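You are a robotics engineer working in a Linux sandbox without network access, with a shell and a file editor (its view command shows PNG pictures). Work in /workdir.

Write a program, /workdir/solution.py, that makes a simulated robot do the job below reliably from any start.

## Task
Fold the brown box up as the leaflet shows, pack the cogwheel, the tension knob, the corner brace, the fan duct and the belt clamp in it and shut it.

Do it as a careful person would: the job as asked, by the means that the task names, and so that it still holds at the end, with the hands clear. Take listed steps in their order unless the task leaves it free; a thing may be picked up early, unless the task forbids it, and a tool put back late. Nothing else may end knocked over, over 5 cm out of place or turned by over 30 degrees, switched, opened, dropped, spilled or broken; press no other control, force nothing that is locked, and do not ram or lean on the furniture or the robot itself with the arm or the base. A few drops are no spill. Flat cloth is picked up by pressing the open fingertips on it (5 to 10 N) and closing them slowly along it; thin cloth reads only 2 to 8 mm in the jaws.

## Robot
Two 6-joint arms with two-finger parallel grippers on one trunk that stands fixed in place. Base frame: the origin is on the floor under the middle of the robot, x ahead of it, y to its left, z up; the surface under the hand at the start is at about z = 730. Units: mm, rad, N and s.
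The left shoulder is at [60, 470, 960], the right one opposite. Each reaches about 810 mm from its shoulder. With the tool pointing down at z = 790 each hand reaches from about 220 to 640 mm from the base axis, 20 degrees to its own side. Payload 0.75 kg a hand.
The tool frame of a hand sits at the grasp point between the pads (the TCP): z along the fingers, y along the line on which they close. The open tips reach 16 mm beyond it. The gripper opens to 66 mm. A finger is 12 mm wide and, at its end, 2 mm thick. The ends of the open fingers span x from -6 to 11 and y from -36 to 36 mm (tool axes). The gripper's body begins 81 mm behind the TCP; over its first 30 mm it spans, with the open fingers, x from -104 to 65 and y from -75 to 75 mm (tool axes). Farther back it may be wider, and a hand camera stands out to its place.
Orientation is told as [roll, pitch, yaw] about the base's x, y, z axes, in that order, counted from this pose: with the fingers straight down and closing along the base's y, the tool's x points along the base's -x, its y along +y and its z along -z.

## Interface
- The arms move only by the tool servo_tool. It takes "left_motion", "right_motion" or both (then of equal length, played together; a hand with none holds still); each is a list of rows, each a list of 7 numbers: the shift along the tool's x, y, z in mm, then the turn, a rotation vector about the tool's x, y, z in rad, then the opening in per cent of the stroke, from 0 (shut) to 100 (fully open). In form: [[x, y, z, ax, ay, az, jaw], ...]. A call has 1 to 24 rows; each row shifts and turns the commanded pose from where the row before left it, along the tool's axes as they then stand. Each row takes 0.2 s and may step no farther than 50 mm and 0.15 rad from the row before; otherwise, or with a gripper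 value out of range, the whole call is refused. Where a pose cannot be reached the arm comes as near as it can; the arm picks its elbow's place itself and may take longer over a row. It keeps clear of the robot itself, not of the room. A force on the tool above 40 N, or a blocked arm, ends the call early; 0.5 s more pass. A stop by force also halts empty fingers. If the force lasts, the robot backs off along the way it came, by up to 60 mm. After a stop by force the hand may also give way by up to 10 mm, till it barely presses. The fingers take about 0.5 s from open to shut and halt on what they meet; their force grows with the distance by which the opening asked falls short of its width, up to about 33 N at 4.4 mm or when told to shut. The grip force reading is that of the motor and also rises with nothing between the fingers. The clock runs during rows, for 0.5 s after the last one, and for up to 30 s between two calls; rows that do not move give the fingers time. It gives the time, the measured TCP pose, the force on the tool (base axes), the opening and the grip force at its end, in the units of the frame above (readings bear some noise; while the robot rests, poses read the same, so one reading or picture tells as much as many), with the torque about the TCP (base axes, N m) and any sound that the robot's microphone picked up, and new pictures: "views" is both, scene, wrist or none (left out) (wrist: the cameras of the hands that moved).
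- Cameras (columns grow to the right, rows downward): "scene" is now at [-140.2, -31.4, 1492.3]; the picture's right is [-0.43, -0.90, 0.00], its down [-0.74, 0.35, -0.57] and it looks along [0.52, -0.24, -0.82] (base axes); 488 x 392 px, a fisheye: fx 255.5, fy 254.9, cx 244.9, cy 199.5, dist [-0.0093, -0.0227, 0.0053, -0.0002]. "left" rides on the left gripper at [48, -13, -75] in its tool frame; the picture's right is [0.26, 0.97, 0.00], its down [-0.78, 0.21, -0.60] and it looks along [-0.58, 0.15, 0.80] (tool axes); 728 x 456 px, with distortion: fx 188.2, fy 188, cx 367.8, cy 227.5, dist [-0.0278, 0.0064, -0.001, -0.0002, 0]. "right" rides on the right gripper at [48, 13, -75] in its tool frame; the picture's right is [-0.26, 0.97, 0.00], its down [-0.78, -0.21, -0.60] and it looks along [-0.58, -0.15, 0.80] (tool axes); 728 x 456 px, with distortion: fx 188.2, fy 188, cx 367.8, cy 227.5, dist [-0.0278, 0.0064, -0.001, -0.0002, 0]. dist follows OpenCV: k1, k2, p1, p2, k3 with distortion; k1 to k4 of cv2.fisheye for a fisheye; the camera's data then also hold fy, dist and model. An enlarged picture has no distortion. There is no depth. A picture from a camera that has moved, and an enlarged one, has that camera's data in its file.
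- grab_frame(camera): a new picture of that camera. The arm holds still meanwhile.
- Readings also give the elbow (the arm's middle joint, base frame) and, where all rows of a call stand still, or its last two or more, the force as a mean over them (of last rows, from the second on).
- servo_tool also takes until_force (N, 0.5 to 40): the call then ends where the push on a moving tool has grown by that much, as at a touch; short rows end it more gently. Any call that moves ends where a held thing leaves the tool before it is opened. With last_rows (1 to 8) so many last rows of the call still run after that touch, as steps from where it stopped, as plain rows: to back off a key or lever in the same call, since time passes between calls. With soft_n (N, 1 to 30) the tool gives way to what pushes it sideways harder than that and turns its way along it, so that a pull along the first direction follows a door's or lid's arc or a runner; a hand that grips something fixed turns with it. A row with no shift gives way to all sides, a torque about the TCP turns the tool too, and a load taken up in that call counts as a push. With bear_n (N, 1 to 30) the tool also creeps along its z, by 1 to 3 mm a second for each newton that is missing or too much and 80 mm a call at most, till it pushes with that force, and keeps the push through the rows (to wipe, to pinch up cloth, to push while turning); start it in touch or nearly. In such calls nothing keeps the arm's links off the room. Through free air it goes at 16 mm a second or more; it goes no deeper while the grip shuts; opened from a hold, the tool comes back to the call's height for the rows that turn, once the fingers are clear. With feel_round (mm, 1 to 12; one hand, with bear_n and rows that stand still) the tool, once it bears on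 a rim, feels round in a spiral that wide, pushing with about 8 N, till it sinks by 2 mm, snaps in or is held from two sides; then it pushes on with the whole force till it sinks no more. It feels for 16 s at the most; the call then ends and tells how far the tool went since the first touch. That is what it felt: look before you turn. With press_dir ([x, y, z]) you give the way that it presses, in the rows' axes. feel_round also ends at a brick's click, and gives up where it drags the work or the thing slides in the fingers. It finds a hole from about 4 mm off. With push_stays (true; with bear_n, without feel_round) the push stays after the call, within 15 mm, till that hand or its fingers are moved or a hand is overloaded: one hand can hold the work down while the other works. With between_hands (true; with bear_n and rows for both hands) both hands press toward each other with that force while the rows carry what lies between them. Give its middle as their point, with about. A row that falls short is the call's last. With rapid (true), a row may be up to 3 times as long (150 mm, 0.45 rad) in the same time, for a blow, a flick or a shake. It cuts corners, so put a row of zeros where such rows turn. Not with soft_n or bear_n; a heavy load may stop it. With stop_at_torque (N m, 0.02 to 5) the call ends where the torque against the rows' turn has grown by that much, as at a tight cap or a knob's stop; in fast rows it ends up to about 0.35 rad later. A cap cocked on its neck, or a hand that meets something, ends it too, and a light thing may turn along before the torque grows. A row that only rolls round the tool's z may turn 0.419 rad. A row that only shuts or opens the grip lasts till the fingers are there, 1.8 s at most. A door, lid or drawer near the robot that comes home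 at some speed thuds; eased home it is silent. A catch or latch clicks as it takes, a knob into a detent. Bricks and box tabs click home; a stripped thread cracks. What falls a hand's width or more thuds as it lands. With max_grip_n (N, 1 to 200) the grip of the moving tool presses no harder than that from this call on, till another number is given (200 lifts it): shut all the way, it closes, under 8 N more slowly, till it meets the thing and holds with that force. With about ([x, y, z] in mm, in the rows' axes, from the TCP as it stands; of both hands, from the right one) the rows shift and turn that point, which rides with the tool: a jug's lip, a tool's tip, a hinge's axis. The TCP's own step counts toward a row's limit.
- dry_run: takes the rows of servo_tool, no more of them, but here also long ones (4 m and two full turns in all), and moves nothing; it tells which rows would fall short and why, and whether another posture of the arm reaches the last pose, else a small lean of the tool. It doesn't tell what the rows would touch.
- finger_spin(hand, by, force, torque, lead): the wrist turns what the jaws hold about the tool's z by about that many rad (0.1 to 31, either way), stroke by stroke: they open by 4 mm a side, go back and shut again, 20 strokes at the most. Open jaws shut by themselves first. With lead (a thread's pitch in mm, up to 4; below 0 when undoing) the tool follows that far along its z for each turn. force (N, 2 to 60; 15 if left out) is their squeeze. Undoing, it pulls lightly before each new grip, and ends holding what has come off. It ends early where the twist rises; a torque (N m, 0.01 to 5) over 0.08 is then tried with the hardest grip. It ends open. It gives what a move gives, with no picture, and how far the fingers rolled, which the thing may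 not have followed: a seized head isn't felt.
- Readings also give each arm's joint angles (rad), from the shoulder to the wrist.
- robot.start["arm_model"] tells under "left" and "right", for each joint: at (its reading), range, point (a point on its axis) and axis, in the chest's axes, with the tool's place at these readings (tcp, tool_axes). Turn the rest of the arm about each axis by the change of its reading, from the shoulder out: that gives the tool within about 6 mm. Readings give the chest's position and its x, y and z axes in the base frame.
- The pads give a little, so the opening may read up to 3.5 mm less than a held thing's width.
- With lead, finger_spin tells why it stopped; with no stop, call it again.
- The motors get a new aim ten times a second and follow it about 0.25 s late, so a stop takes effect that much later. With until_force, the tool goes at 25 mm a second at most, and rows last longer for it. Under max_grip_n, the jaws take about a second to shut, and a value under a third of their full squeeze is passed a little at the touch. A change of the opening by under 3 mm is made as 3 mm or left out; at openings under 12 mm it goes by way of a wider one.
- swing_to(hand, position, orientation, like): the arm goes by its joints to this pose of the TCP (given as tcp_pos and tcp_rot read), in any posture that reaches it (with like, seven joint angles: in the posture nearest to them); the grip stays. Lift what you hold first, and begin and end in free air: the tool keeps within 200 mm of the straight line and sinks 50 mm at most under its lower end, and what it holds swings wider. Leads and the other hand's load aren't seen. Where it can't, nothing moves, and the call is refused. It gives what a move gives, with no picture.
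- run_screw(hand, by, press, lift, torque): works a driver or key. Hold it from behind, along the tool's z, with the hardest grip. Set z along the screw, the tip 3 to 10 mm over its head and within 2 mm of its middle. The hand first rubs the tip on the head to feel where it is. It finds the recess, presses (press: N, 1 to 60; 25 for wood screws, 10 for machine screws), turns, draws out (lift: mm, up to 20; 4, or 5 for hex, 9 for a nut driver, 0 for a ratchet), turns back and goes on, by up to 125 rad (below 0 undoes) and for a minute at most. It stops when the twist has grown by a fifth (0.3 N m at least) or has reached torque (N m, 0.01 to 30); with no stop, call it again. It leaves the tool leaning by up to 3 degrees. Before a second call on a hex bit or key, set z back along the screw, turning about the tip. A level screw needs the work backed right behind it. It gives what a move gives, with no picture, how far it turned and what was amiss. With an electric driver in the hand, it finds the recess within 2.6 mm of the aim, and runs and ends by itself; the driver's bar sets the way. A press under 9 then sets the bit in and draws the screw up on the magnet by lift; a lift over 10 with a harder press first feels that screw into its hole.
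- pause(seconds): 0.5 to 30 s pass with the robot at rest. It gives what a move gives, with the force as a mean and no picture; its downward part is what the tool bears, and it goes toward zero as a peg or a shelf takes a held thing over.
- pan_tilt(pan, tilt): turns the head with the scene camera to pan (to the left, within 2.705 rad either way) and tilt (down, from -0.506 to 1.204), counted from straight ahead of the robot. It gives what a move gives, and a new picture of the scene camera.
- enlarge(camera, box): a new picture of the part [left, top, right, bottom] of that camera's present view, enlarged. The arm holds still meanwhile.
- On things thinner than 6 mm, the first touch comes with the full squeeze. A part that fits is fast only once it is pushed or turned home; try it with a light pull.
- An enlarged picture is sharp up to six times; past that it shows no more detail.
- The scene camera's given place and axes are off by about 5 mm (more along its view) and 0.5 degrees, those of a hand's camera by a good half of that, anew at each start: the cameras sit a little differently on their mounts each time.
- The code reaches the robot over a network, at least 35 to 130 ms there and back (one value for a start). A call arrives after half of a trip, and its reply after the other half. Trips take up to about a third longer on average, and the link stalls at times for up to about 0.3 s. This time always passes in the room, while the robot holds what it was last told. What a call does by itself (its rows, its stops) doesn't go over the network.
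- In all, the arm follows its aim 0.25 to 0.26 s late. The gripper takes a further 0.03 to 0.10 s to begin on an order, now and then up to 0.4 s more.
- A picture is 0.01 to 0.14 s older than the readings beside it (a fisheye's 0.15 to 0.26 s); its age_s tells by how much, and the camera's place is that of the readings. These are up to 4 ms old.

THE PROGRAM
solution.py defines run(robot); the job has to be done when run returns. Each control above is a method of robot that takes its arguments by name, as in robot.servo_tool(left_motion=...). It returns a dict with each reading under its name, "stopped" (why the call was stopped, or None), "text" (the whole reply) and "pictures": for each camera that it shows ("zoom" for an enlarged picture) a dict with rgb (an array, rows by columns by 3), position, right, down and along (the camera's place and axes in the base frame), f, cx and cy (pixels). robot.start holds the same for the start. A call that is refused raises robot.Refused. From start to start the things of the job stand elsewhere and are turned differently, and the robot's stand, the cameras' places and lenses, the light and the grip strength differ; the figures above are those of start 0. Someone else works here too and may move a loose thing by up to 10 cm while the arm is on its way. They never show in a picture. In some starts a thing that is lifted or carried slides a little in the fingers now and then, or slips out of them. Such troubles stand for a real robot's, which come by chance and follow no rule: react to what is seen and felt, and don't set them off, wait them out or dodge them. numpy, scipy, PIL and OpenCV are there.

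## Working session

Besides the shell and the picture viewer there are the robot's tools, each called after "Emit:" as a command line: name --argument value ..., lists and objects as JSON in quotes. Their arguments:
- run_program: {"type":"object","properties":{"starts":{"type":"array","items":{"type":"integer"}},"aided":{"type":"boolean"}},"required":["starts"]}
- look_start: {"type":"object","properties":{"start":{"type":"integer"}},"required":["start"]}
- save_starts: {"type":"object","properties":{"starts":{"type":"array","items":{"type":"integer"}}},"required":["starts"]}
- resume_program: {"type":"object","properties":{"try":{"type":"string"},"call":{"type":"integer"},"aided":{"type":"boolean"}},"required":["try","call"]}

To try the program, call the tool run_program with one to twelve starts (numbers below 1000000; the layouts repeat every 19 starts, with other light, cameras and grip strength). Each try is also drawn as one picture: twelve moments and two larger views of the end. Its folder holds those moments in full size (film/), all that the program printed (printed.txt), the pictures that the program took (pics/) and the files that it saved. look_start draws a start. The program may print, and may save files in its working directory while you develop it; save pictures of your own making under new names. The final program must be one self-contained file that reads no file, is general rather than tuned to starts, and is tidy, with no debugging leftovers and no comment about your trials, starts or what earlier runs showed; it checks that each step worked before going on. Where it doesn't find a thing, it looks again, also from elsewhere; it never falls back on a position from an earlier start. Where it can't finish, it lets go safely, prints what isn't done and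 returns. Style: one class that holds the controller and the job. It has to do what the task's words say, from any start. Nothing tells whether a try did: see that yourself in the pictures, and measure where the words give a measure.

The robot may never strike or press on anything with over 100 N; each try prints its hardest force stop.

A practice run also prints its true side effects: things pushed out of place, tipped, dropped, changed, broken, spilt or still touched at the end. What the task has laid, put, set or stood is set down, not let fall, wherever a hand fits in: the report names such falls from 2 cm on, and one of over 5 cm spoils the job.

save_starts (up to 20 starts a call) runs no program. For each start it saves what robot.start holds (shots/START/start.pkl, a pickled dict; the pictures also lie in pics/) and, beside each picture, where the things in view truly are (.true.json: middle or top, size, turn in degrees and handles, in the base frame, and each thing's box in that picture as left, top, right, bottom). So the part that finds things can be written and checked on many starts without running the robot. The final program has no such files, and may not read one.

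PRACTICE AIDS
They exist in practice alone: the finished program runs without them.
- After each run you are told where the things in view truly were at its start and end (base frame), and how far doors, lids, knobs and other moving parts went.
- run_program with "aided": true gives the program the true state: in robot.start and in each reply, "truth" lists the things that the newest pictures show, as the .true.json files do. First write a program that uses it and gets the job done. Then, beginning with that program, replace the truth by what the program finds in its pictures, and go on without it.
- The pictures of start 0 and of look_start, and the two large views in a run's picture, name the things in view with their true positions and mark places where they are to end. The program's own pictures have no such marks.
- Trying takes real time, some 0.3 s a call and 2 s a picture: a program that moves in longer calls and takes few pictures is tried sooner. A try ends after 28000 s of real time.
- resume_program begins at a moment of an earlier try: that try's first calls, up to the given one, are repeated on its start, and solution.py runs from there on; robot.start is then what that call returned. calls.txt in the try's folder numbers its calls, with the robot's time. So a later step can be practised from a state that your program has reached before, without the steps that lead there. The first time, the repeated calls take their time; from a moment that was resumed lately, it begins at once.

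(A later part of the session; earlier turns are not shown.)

```bash
cd /workdir; ls; wc -l src/*; cat mkfinal.sh; cat mk2.sh
```

```text
R.pkl
__pycache__
a1.py
a10.py
a11.py
a12.py
a13.py
a2.py
a3.py
a4.py
a5.py
a6.py
a7.py
a8.py
a9.py
b1.py
c1.py
c2.py
c3.py
c4.py
calfit.pkl
d1.py
d10.py
d11.py
d12.py
d13.py
d14.py
d15.py
d16.py
d17.py
d2.py
d3.py
d4.py
d5.py
d6.py
d7.py
d8.py
d9.py
f1.py
f2.py
f3.py
f4.py
f5.py
f6.py
f7.py
f8.py
final.py
lay.py
lg
lgs
m2.py
m3.py
m4.py
m5.py
m6.py
mk.sh
mk2.sh
mkfinal.sh
mock0.py
mock1.py
old
pics
plot.py
pr
rp.py
runs
sheet.py
shots
solution.py
src
start0
t2.py
t5.py
tools.py
v
vw.py
    53 src/base.py
   217 src/ctl.py
    67 src/dev.py
   110 src/dev2.py
    28 src/e1.py
    40 src/e2.py
    71 src/find.py
    53 src/fit0.py
   154 src/fold.py
   347 src/head.py
   130 src/job.py
    20 src/lev.py
    91 src/lid.py
    52 src/look.py
    85 src/match.py
   191 src/parts.py
   177 src/roll.py
   189 src/see.py
    33 src/vis.py
    19 src/x1.py
     9 src/x10.py
     5 src/x11.py
     9 src/x12.py
     8 src/x13.py
    35 src/x14.py
    17 src/x15.py
    12 src/x16.py
    33 src/x17.py
     5 src/x18.py
    14 src/x19.py
    21 src/x2.py
     8 src/x20.py
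     3 src/x21.py
     4 src/x22.py
     7 src/x23.py
     4 src/x24.py
     2 src/x25.py
    11 src/x26.py
    10 src/x27.py
     6 src/x28.py
     8 src/x29.py
    23 src/x3.py
    10 src/x30.py
    26 src/x31.py
    10 src/x32.py
    22 src/x33.py
     5 src/x34.py
     8 src/x35.py
    21 src/x4.py
    18 src/x5.py
    28 src/x6.py
    17 src/x7.py
     7 src/x8.py
     8 src/x9.py
    33 src/y1.py
  2594 total
#!/bin/bash
cd /workdir/src
{ cat head.py match.py; echo; cat ctl.py see.py look.py find.py parts.py fold.py roll.py lid.py job.py; printf '\n\ndef run(robot):\n    BoxPacker(robot).run()\n'; } > ../solution.py
cd ..; python3 -m py_compile solution.py && cp solution.py final.py && wc -l solution.py && date
#!/bin/bash
# usage: mk2.sh SECONDS xN.py
./mk.sh $1 head.py match.py ctl.py see.py look.py find.py parts.py fold.py roll.py lid.py job.py dev2.py $2
```

```bash
cd /workdir; cat src/head.py src/match.py
```

```text
"""Folds the flat brown box as its leaflet shows, packs five parts in it and shuts it."""
from contextlib import suppress
from itertools import product
from operator import itemgetter

import cv2
import numpy as np
from scipy.ndimage import gaussian_filter1d
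from scipy.spatial import cKDTree
from scipy.spatial.transform import Rotation

cv2.setNumThreads(1)

# ---- the robot (mm, rad; joints: waist, shoulder, elbow, forearm roll, wrist pitch, wrist roll)
HANDS = ("right", "left")
SIDE = {"right": 1, "left": -1}
UPPER_ARM, ELBOW_KINK, FOREARM, HAND_LENGTH = 305.85, 0.196, 300.0, 200.0
JOINT_LOW = np.array([-3.05, -1.81, 0.3, -3.05, -1.83, -3.05])
JOINT_HIGH = np.array([3.05, 1.22, 3.1, 3.05, 2.19, 3.05])
JOINT_STIFFNESS = np.array([120.0, 200, 230, 50, 50, 20])     # N m / rad
DOWN = np.diag([-1.0, 1.0, -1.0])
STROKE, TIP = 66.0, 16.0
TABLE = 730.0
PLATE_EDGE, PLATE_TOP = 190.0, 840.0                          # the robot's own mounting plate, with a margin
LEAFLET_FOOT = 535.0                                          # a leaning leaflet may stand from here on
HAND_HULL = np.array([(x, y, z) for x in (-35, 27) for y in (-78, 78) for z in (-72, -105)]
                     + [(58, 0, -70), (-107, 20, -88), (-107, -20, -88), (-107, 0, -130)], float)
OPEN_FINGER = np.array([(x, y, 18) for x in (-8, 14) for y in (31, 39)] + [(x, y, -40) for x in (-30, 27) for y in (31, 80)], float)
X, Y, Z = np.eye(3)
DEG = np.pi / 180

# ---- the blank, lying flat: x across it, y toward the front wall, z up from the table
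CARD = 3.0


def both_sides(name, parent, hinge, axis, outline):
    """The far (+x) panel and its mirror image, the near (-x) one."""
    return {name + s: (parent + s if parent == "side" else parent, (k * hinge[0], hinge[1]),
                       (axis[0], k * axis[1]), [(k * x, y) for x, y in outline])
            for s, k in (("+", 1), ("-", -1))}


def across(*half):
    return list(half) + [(-x, y) for x, y in reversed(half)]


# name: (parent, point on the crease, axis of the fold, outline)
PANELS = {
    "base": (None, (0, 0), (1, 0), across((86.5, -81.5), (86.5, 81.5))),
    **both_sides("side", "base", (86.5, 0), (0, -1), [(86.5, -78), (131.5, -78), (131.5, 78.3), (86.5, 78.3)]),
    **both_sides("front ear", "side", (0, 78.3), (1, 0),
                 [(89.5, 78.3), (129.5, 78.3), (129.5, 118), (120, 137), (89.5, 137)]),
    **both_sides("back ear", "side", (0, -78), (-1, 0),
                 [(89.5, -78), (129.5, -78), (129.5, -109.5), (120, -130), (89.5, -130)]),
    "front": ("base", (0, 81.5), (1, 0), across((87, 81.5), (87, 126.6))),
    "top": ("front", (0, 126.6), (1, 0), across((84, 126.6), (84, 133.4))),
    "inner": ("top", (0, 133.4), (1, 0),
              across((83.5, 133.4), (80.5, 176), (64, 176), (62, 179.5), (32, 179.5), (30, 176))),
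    "back": ("base", (0, -81.5), (-1, 0), across((87, -81.5), (87, -127))),
    "lid": ("back", (0, -127), (-1, 0), across((82, -127), (82, -279))),
    **both_sides("wing", "lid", (82, 0), (0, -1),
                 [(82, -132), (95, -140), (107, -153), (118.5, -172), (118.5, -257), (82, -270)]),
    "flap": ("lid", (0, -279), (-1, 0), across((77, -279), (66, -315))),
}
# the panels that are lifted from the table: the middle of the crease and the length to the free edge
FLAPS = {"side+": ((86.5, 0), 45), "side-": ((-86.5, 0), 45), "wing+": ((82, -215), 36.5),
         "wing-": ((-82, -215), 36.5), "flap": ((0, -279), 36), "inner": ((0, 130), 46)}
# the dark creases, slits and slots of the flat blank: (from, to, width)
DARK_LINES = [((-25, 81.5), (25, 81.5), 5), ((-84, -81.5), (84, -81.5), 5), ((-80, 130), (80, 130), 11),
              ((-80, -126.3), (80, -126.3), 6), ((-76, -278), (76, -278), 5)] + [
    ((k * a[0], a[1]), (k * b[0], b[1]), w) for k in (1, -1) for a, b, w in (
        ((86.5, -76), (86.5, 76), 5), ((90, 78.4), (129, 78.4), 5), ((90, -78), (129, -78), 5),
        ((81.6, -134), (81.6, -268), 5), ((88.3, 80), (88.3, 126), 2.5), ((88.3, -80), (88.3, -126), 2.5),
        ((31, 75.2), (64, 75.2), 3.5))]

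# for each panel the points to look at, and from which side
LOOKOUTS = {"side": [((128, 0), (1, 0))], "wing": [((115, -215), (1, 0))], "flap": [((0, -312), (0, -1))],
            "front ear": [((0, 120), (0, 1))], "back ear": [((0, -120), (0, -1))],
            "inner": [((0, 165), (0, 1)), ((0, 40), (0, -1))], "base": [], "back": [((0, -40), (0, 1))],
            "open lid": [((0, 85), (0, 1))], "lid": [((0, 85), (0, 1))]}
# where the box is slid to, so that the arms reach what they work on: (x, y) of its middle
NEAR_EDGE_SPOT, EAR_SPOT, INNER_SPOT, FRONT_SPOT = (390, -162), (365, -185), (335, -130), (335, -10)
WING_SPOT, BACK_SPOT, PACKING_SPOT = (335, -100), (325, -108), (335, -10)
PLACES_IN_BOX = [(48, -32), (-48, -32), (48, 26), (-48, 26), (0, -3)]


# ---- the parts
def prism(outline, height):
    return [(x, y, z) for x, y in outline for z in (0, height)]


def disc(radius, height):
    return prism([(radius * np.cos(a), radius * np.sin(a)) for a in np.arange(24) * 15 * DEG], height)


# name: (colour as shares of red, green and blue, with the wood's as white; corners;
#        grips as (x, y, heading of the closing line, width))
PARTS = {
    "cogwheel": ((0.10, 0.27, 0.63), disc(20.5, 11) + disc(8, 17), [(0, 0, a, 40) for a in range(0, 180, 15)]),
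    "tension knob": ((0.64, 0.15, 0.21), disc(17, 17), [(0, 0, a, 33) for a in range(0, 180, 15)]),
    "corner brace": ((0.18, 0.47, 0.35), prism([(-20, -20), (20, -20), (20, -12), (-12, 20), (-20, 20)], 18),
                     [(0, -15, 0, 40), (-15, 0, 90, 40)]),
    "fan duct": ((0.57, 0.34, 0.09), prism([(-19, -20), (19, -20), (19, 1), (11, 20), (-11, 20), (-19, 1)], 17),
                 [(0, -8, 0, 38), (0, 0, 90, 40)]),
    "belt clamp": ((0.42, 0.44, 0.14), prism(across((21, -12), (21, 12)), 17), [(0, 0, 90, 24), (0, 0, 0, 42)]),
}
WOOD, GREY = (0.333, 0.333, 0.333), (0.24, 0.31, 0.45)
PART_GRIP = 20


class Unfinished(Exception):
    """A step could not be done."""


class Stopped(Exception):
    """A motion was cut short, or can't be made."""


first = itemgetter(0)


def vec(*v):
    return np.array(v, float)


def unit(v):
    return v / np.linalg.norm(v, axis=-1, keepdims=True)


def turn(v):
    """The rotation matrix of a rotation vector."""
    return cv2.Rodrigues(np.asarray(v, float))[0]


def rotvec(R):
    return Rotation.from_matrix(R).as_rotvec()


def frame(R=None, p=(0, 0, 0)):
    T = np.eye(4)
    T[:3, 3] = p
    if R is not None:
        T[:3, :3] = R
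    return T


def apply(T, points):
    return np.asarray(points, float) @ T[:3, :3].T + T[:3, 3]


def about(point, v):
    """The motion that turns by the rotation vector v about a point."""
    R = turn(v)
    return frame(R, point - R @ point)


def blend(A, B, s):
    return frame(A[:3, :3] @ turn(s * rotvec(A[:3, :3].T @ B[:3, :3])), A[:3, 3] + s * (B[:3, 3] - A[:3, 3]))


def on_table(x, y, yaw=0.0):
    return frame(turn(Z * yaw), (x, y, TABLE))


def raised(T, height):
    return frame(p=Z * height) @ T


def shoulder(hand):
    return vec(60, -470 * SIDE[hand], 960)


def chain(hand, q):
    """The tool's pose, and each joint's axis and a point on it."""
    s, root = SIDE[hand], shoulder(hand)
    waist = turn(Z * s * q[0])
    elbow = root + waist @ vec(np.sin(q[1] + ELBOW_KINK), 0, np.cos(q[1] + ELBOW_KINK)) * UPPER_ARM
    fore = waist @ turn(Y * (q[1] + q[2]))
    wrist = elbow + fore[:, 2] * FOREARM
    rolled = fore @ turn(Z * s * q[3])
    R = rolled @ turn(Y * q[4]) @ turn(Z * s * q[5])
    axes = np.array([s * Z, waist[:, 1], waist[:, 1], s * fore[:, 2], rolled[:, 1], s * R[:, 2]])
    return frame(R, wrist + R[:, 2] * HAND_LENGTH), axes, np.array([root, root, elbow, wrist, wrist, wrist])


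def solve_joints(hand, T, like):
    """The joint angles for a tool pose that lie nearest to `like`, or None beyond reach."""
    s = SIDE[hand]
    w = T[:3, 3] - T[:3, 2] * HAND_LENGTH - shoulder(hand)
    c = (w @ w - UPPER_ARM ** 2 - FOREARM ** 2) / (2 * UPPER_ARM * FOREARM)
    if abs(c) > 1:
        return None
    waist, bend = np.arctan2(w[1], w[0]), np.arccos(c)
    lift = np.arctan2(np.hypot(w[0], w[1]), w[2]) - np.arctan2(FOREARM * np.sin(bend), UPPER_ARM + FOREARM * c)
    M = (turn(Z * waist) @ turn(Y * (lift + bend))).T @ T[:3, :3]
    options = []
    for k in (1, -1):
        q = vec(s * waist, lift - ELBOW_KINK, bend + ELBOW_KINK, s * np.arctan2(k * M[1, 2], k * M[0, 2]),
                k * np.arccos(np.clip(M[2, 2], -1, 1)), s * np.arctan2(k * M[2, 1], -k * M[2, 0]))
        options.append(q)
    return min(options, key=lambda q: abs(q[3] - like[3]) + abs(q[4] - like[4]))


def gravity(hand, q):
    """The torque (N m) that the arm's weight puts on each joint."""
    T, axes, at = chain(hand, q)
    load = np.zeros(6)
    for mass, centre, last in ((0.8, (at[0] + at[2]) / 2, 2), (0.7, (at[2] + at[3]) / 2, 3),
                               (0.9, at[3] + T[:3, 2] * 80, 5)):
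        arm = centre - at[:last]
        load[:last] += mass * 9.81e-3 * (arm[:, 0] * axes[:last, 1] - arm[:, 1] * axes[:last, 0])
    return load


def tool_pose(tip, along, closing, style=(1, 0)):
    """The pose with the point between the fingertips at `tip`, the fingers `along` and closing as told.

    A style rolls the hand half round (-1) and tilts it about the closing line."""
    flip, tilt = style
    z = unit(np.asarray(along, float))
    y = unit(closing - z * (closing @ z))
    R = turn(y * tilt) @ np.array([np.cross(flip * y, z), flip * y, z]).T
    return frame(R, tip - z * 6 * abs(np.sin(tilt)) - R[:, 2] * TIP)


def panel_frames(angles):
    """Each panel's motion from the flat blank, for the given crease angles."""
    frames = {"base": np.eye(4)}
    for name, (parent, point, axis, _) in PANELS.items():
        if parent:
            frames[name] = frames[parent] @ about(vec(*point, CARD / 2), vec(*axis, 0) * angles.get(name, 0))
    return frames


def front_angles(front, fold, top=None):
    """The three creases of the front; unless told, the first crease takes the most of a fold over the wall's top."""
    top = np.interp(fold / DEG, (0, 40, 125), (0, 12, 90)) * DEG if top is None else top
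    return {"front": front, "top": top, "inner": fold - top}


def on_lid(back, lid, y, clear=0.0):
    """(y, z) in the box of a point of the lid, or that far outside it."""
    return apply(panel_frames({"back": back, "lid": lid})["lid"], (0, y, -clear))[1:]


def underside(radius, angle):
    """The point (x, z) on the outer face of a flap, this far from its crease."""
    return vec(radius * np.cos(angle) + CARD / 2 * np.sin(angle), CARD / 2 * (1 - np.cos(angle)) + radius * np.sin(angle))


def camera_pose(picture):
    u, _, vt = np.linalg.svd(np.array([picture["right"], picture["down"], picture["along"]], float).T)
    return frame(u @ vt, picture["position"])


def project(picture, pose, points):
    """The pixels of points for a camera at `pose`; points out of its field land outside the picture."""
    c = (np.asarray(points, float) - pose[:3, 3]) @ pose[:3, :3]
    depth = np.maximum(c[..., 2], np.hypot(c[..., 0], c[..., 1]) / 3 + 1e-3)
    x, y = c[..., 0] / depth, c[..., 1] / depth
    r2 = x * x + y * y + 1e-12
    k = picture.get("dist")
    if picture.get("model") == "radial":
        g = 1 + r2 * (k[0] + r2 * (k[1] + r2 * k[4]))
        x, y = x * g + 2 * k[2] * x * y + k[3] * (r2 + 2 * x * x), y * g + k[2] * (r2 + 2 * y * y) + 2 * k[3] * x * y
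    elif picture.get("model") == "fisheye":
        t = np.arctan(np.sqrt(r2))
        g = t * (1 + k[0] * t ** 2 + k[1] * t ** 4 + k[2] * t ** 6 + k[3] * t ** 8) / np.sqrt(r2)
        x, y = x * g, y * g
    return np.stack([x * picture["f"] + picture["cx"], y * picture.get("fy", picture["f"]) + picture["cy"]], -1)


def sample(image, pixels):
    flat = pixels.reshape(len(pixels), -1, 2).astype(np.float32)
    return cv2.remap(image, flat, None, cv2.INTER_LINEAR).reshape(pixels.shape[:-1] + image.shape[2:])


def wood_colour(picture):
    """The colour that the table and the card have in a picture."""
    rgb = np.float32(picture["rgb"][::3, ::3]).reshape(-1, 3)
    r, g, b = rgb.T
    warm = (r > 1.15 * b) & (r < 1.6 * g) & (r > g) & (r > 60)
    if not warm.any():
        return vec(150, 122, 90)
    warm &= r > min(0.8 * np.percentile(r[warm] / (b[warm] + 1), 85), 1.4) * b       # warm light makes grey look brown
    return np.median(rgb[warm], axis=0)


def brown_shades(picture):
    """The log brightness of a picture, and where it shows card or wood."""
    rgb = picture["rgb"].astype(np.float32)
    r, g, b = (cv2.blur(rgb, (3, 3)) / wood_colour(picture)).transpose(2, 0, 1)
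    brown = np.uint8((r > 0.73 * b) & (r < 1.28 * g) & (r > 0.82 * g) & (g > 0.36))
    brown = cv2.erode(cv2.morphologyEx(brown, cv2.MORPH_CLOSE, np.ones((7, 7))), np.ones((5, 5)))
    return np.log(rgb.mean(2) + 5), np.float32(brown)


def table_grid(low, high, step, height):
    x, y = np.meshgrid(*(np.arange(a, b, step) for a, b in zip(low, high)), indexing="ij")
    return np.stack([x, y, np.full_like(x, TABLE + height, float)], -1)


def colour_map(view, grid, dimmest=0.55, sheen=0.0):
    """What each point of a grid looks like: a part (by its number), wood (5) or anything else (6).

    Bright points may be paler than a part's colour by the share `sheen`."""
    rgb = sample(np.float32(view[0]["rgb"] / wood_colour(view[0])), project(*view, grid))
    shares, light = rgb / (rgb.sum(2, keepdims=True) + 1e-6), rgb.mean(2)

    def distance(colour, paler=0.0):
        return ((shares - np.float32(vec(*colour) * (1 - paler) + vec(*GREY) * paler)) ** 2).sum(2)

    distances = [np.min([distance(c, k) + (light < 1.6 * k) for k in np.arange(0, sheen + 0.01, 0.25)], axis=0)
                 for c, _, _ in PARTS.values()]
    nearest = np.argmin(distances + [distance(WOOD), distance(GREY)], axis=0)
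    return np.where(light > np.where(nearest == 5, dimmest, 0.17), nearest, 6)


def blobs(mask, grid, least):
    """The outlines, on the grid's plane, of the patches of a mask that cover at least so many square mm."""
    mask = cv2.morphologyEx(np.uint8(mask), cv2.MORPH_OPEN, np.ones((3, 3)))
    mask = cv2.morphologyEx(mask, cv2.MORPH_CLOSE, np.ones((5, 5)))
    cell = (grid[1, 0, 0] - grid[0, 0, 0]) ** 2
    return [grid[c[:, 0, 1], c[:, 0, 0], :2] for c in cv2.findContours(mask, cv2.RETR_EXTERNAL, cv2.CHAIN_APPROX_SIMPLE)[0]
            if cv2.contourArea(c) * cell > least]


def fit_part(corners, outline, view):
    """The misfit (mm) and the pose of a part whose silhouette on the table has that outline."""
    eye = view[1][:3, 3]
    blur = 1.3 * np.linalg.norm(eye - (*outline[0], TABLE)) / view[0]["f"]
    ways = np.array([turn(Z * a)[:2, 0] for a in np.arange(36) * 10 * DEG])
    yaws = np.arange(0, 360, 2) * DEG
    turned = np.array([corners @ turn(Z * a).T for a in yaws])
    scale = ((eye[2] - TABLE) / (eye[2] - TABLE - turned[..., 2]))[..., None]
    seen, at = (outline @ ways.T).max(0) + blur, np.tile(outline.mean(0), (len(yaws), 1))
    for _ in range(4):
        misfit = seen - ((eye[:2] + (turned[..., :2] + at[:, None] - eye[:2]) * scale) @ ways.T).max(1)
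        at += misfit @ ways * 2 / len(ways) / scale.mean()
    misfit = np.sqrt((misfit ** 2).mean(1))
    best = misfit.argmin()
    return misfit[best], on_table(*at[best], yaws[best])


def depth_in(polygon, point):
    """How far a point lies inside a polygon; below zero outside."""
    return cv2.pointPolygonTest(polygon, (float(point[0]), float(point[1])), True)


def blank_mesh():
    """For each panel its faces: (name, all corners, normals, darkness, layers, where each face's corners begin)."""
    outlines = {name: np.float32(panel[3]) for name, panel in PANELS.items()}
    faces = []
    for name, ring in outlines.items():
        faces += [(name, [(x, y, z) for x, y in ring], normal, 0, 0) for z, normal in ((CARD, Z), (0, -Z))]
        for a, b in zip(ring, np.roll(ring, -1, axis=0)):
            normal = np.cross(unit(vec(*(b - a), 0)), Z) * np.sign(cv2.contourArea(ring, oriented=True))
            if all(depth_in(other, (a + b) / 2 + 0.7 * normal[:2]) < 0 for other in outlines.values()):
                faces.append((name, [(*a, 0), (*b, 0), (*b, CARD), (*a, CARD)], normal, 0.3, 0))
    for a, b, width in DARK_LINES:
        a, b = vec(*a, CARD), vec(*b, CARD)
        half = np.cross(unit(b - a), Z) * (width - 1) / 2
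        faces += [(name, [a - half, b - half, b + half, a + half], Z, 0.07 if width > 4 else 0.3, 2)
                  for name, ring in outlines.items() if width > 3 and depth_in(ring, (a + b) / 2) > -1]
    mesh = []
    for name in PANELS:
        _, corners, normals, darkness, layers = zip(*(face for face in faces if face[0] == name))
        mesh.append((name, np.concatenate(corners), np.array(normals), np.array(darkness), layers,
                     np.cumsum([0, *map(len, corners)])))
    return mesh


MESH = blank_mesh()


def paint_box(sight, box, angles):
    """The contrasts that the box would show in a top view: soft shadows first, then its faces from the lowest up."""
    eye, low, step, seen, _ = sight
    frames, faces, image = panel_frames(angles), [], np.full(seen.shape, 250, np.uint8)

    def fill(spots, darkness):
        cv2.fillPoly(image, [np.int32((spots - low)[:, ::-1] * 16 / step + 0.5)], 250 - 150 * darkness, cv2.LINE_AA, 4)

    for name, flat, normals, darkness, layer, cuts in MESH:
        T = box @ frames[name]
        corners, normals = apply(T, flat), normals @ T[:3, :3].T
        corners[:, 2] = np.maximum(corners[:, 2], TABLE + flat[:, 2])
        height = np.add.reduceat(corners[:, 2] - TABLE, cuts[:-1]) / np.diff(cuts)
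        spots = eye[:2] + (corners[:, :2] - eye[:2]) * (eye[2] - TABLE) / np.maximum(eye[2] - corners[:, 2:], 30)
        slope = np.minimum(1 - normals[:, 2], 1.3)
        darkness = darkness + 0.1 * slope + 0.3 * slope ** 2
        faces += [(height[i] + layer[i], spots[cuts[i]:cuts[i + 1]], darkness[i])
                  for i in np.flatnonzero((normals * (eye - corners[cuts[:-1]])).sum(1) > 0)]
        if height[1] > 0.5:
            fill(corners[cuts[1]:cuts[2], :2], min(height[1] / 6, 0.5))
    width = int(13 / step) | 1
    image = cv2.blur(cv2.blur(image, (width, width)), (width, width))
    for _, spots, darkness in sorted(faces, key=lambda face: face[0]):
        fill(spots, darkness)
    return contrasts(np.float32(image) / 150)


def contrasts(shades):
    fine = cv2.GaussianBlur(shades, (7, 7), 1.4)
    fine -= cv2.blur(cv2.blur(fine, (11, 11)), (11, 11))
    return fine / (np.abs(fine) + 0.08)


def top_view(view, points, margin, step):
    """A view laid out on the table's plane round some points: (eye, corner, step, where card or wood shows, contrasts)."""
    eye = view[1][:3, 3]
    spots = np.r_[points[:, :2], eye[:2] + (points[:, :2] - eye[:2]) * np.minimum((eye[2] - TABLE) / np.maximum(eye[2] - points[:, 2:], 1), 1.35)]
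    low, high = spots.min(0) - margin, spots.max(0) + margin
    grid = table_grid(low, high, step, 0)
    foreign = cv2.morphologyEx(np.uint8(colour_map(view, grid, 0.03) != 5), cv2.MORPH_OPEN, np.ones((5, 5)))
    seen = np.float32(1 - cv2.dilate(foreign, np.ones((13, 13))))
    return eye, low, step, seen, contrasts(sample(brown_shades(view[0])[0], project(*view, grid))) * seen


def likeness(sights, box, angles):
    """How well the box, standing and folded thus, explains the top views."""
    total = 0.0
    for sight in sights:
        painted = paint_box(sight, box, angles)
        total += np.vdot(painted, sight[4] - 0.5 * painted * sight[3]) * sight[2] ** 2
    return total


def agreement(sight, box, angles, least=0.05):
    """How far a top view bears out the box's contrasts, of which the share `least` has to be in sight."""
    painted = paint_box(sight, box, angles)
    return np.vdot(painted, sight[4]) / (max(np.vdot(painted, painted * sight[3]), least * np.vdot(painted, painted)) + 1)
```

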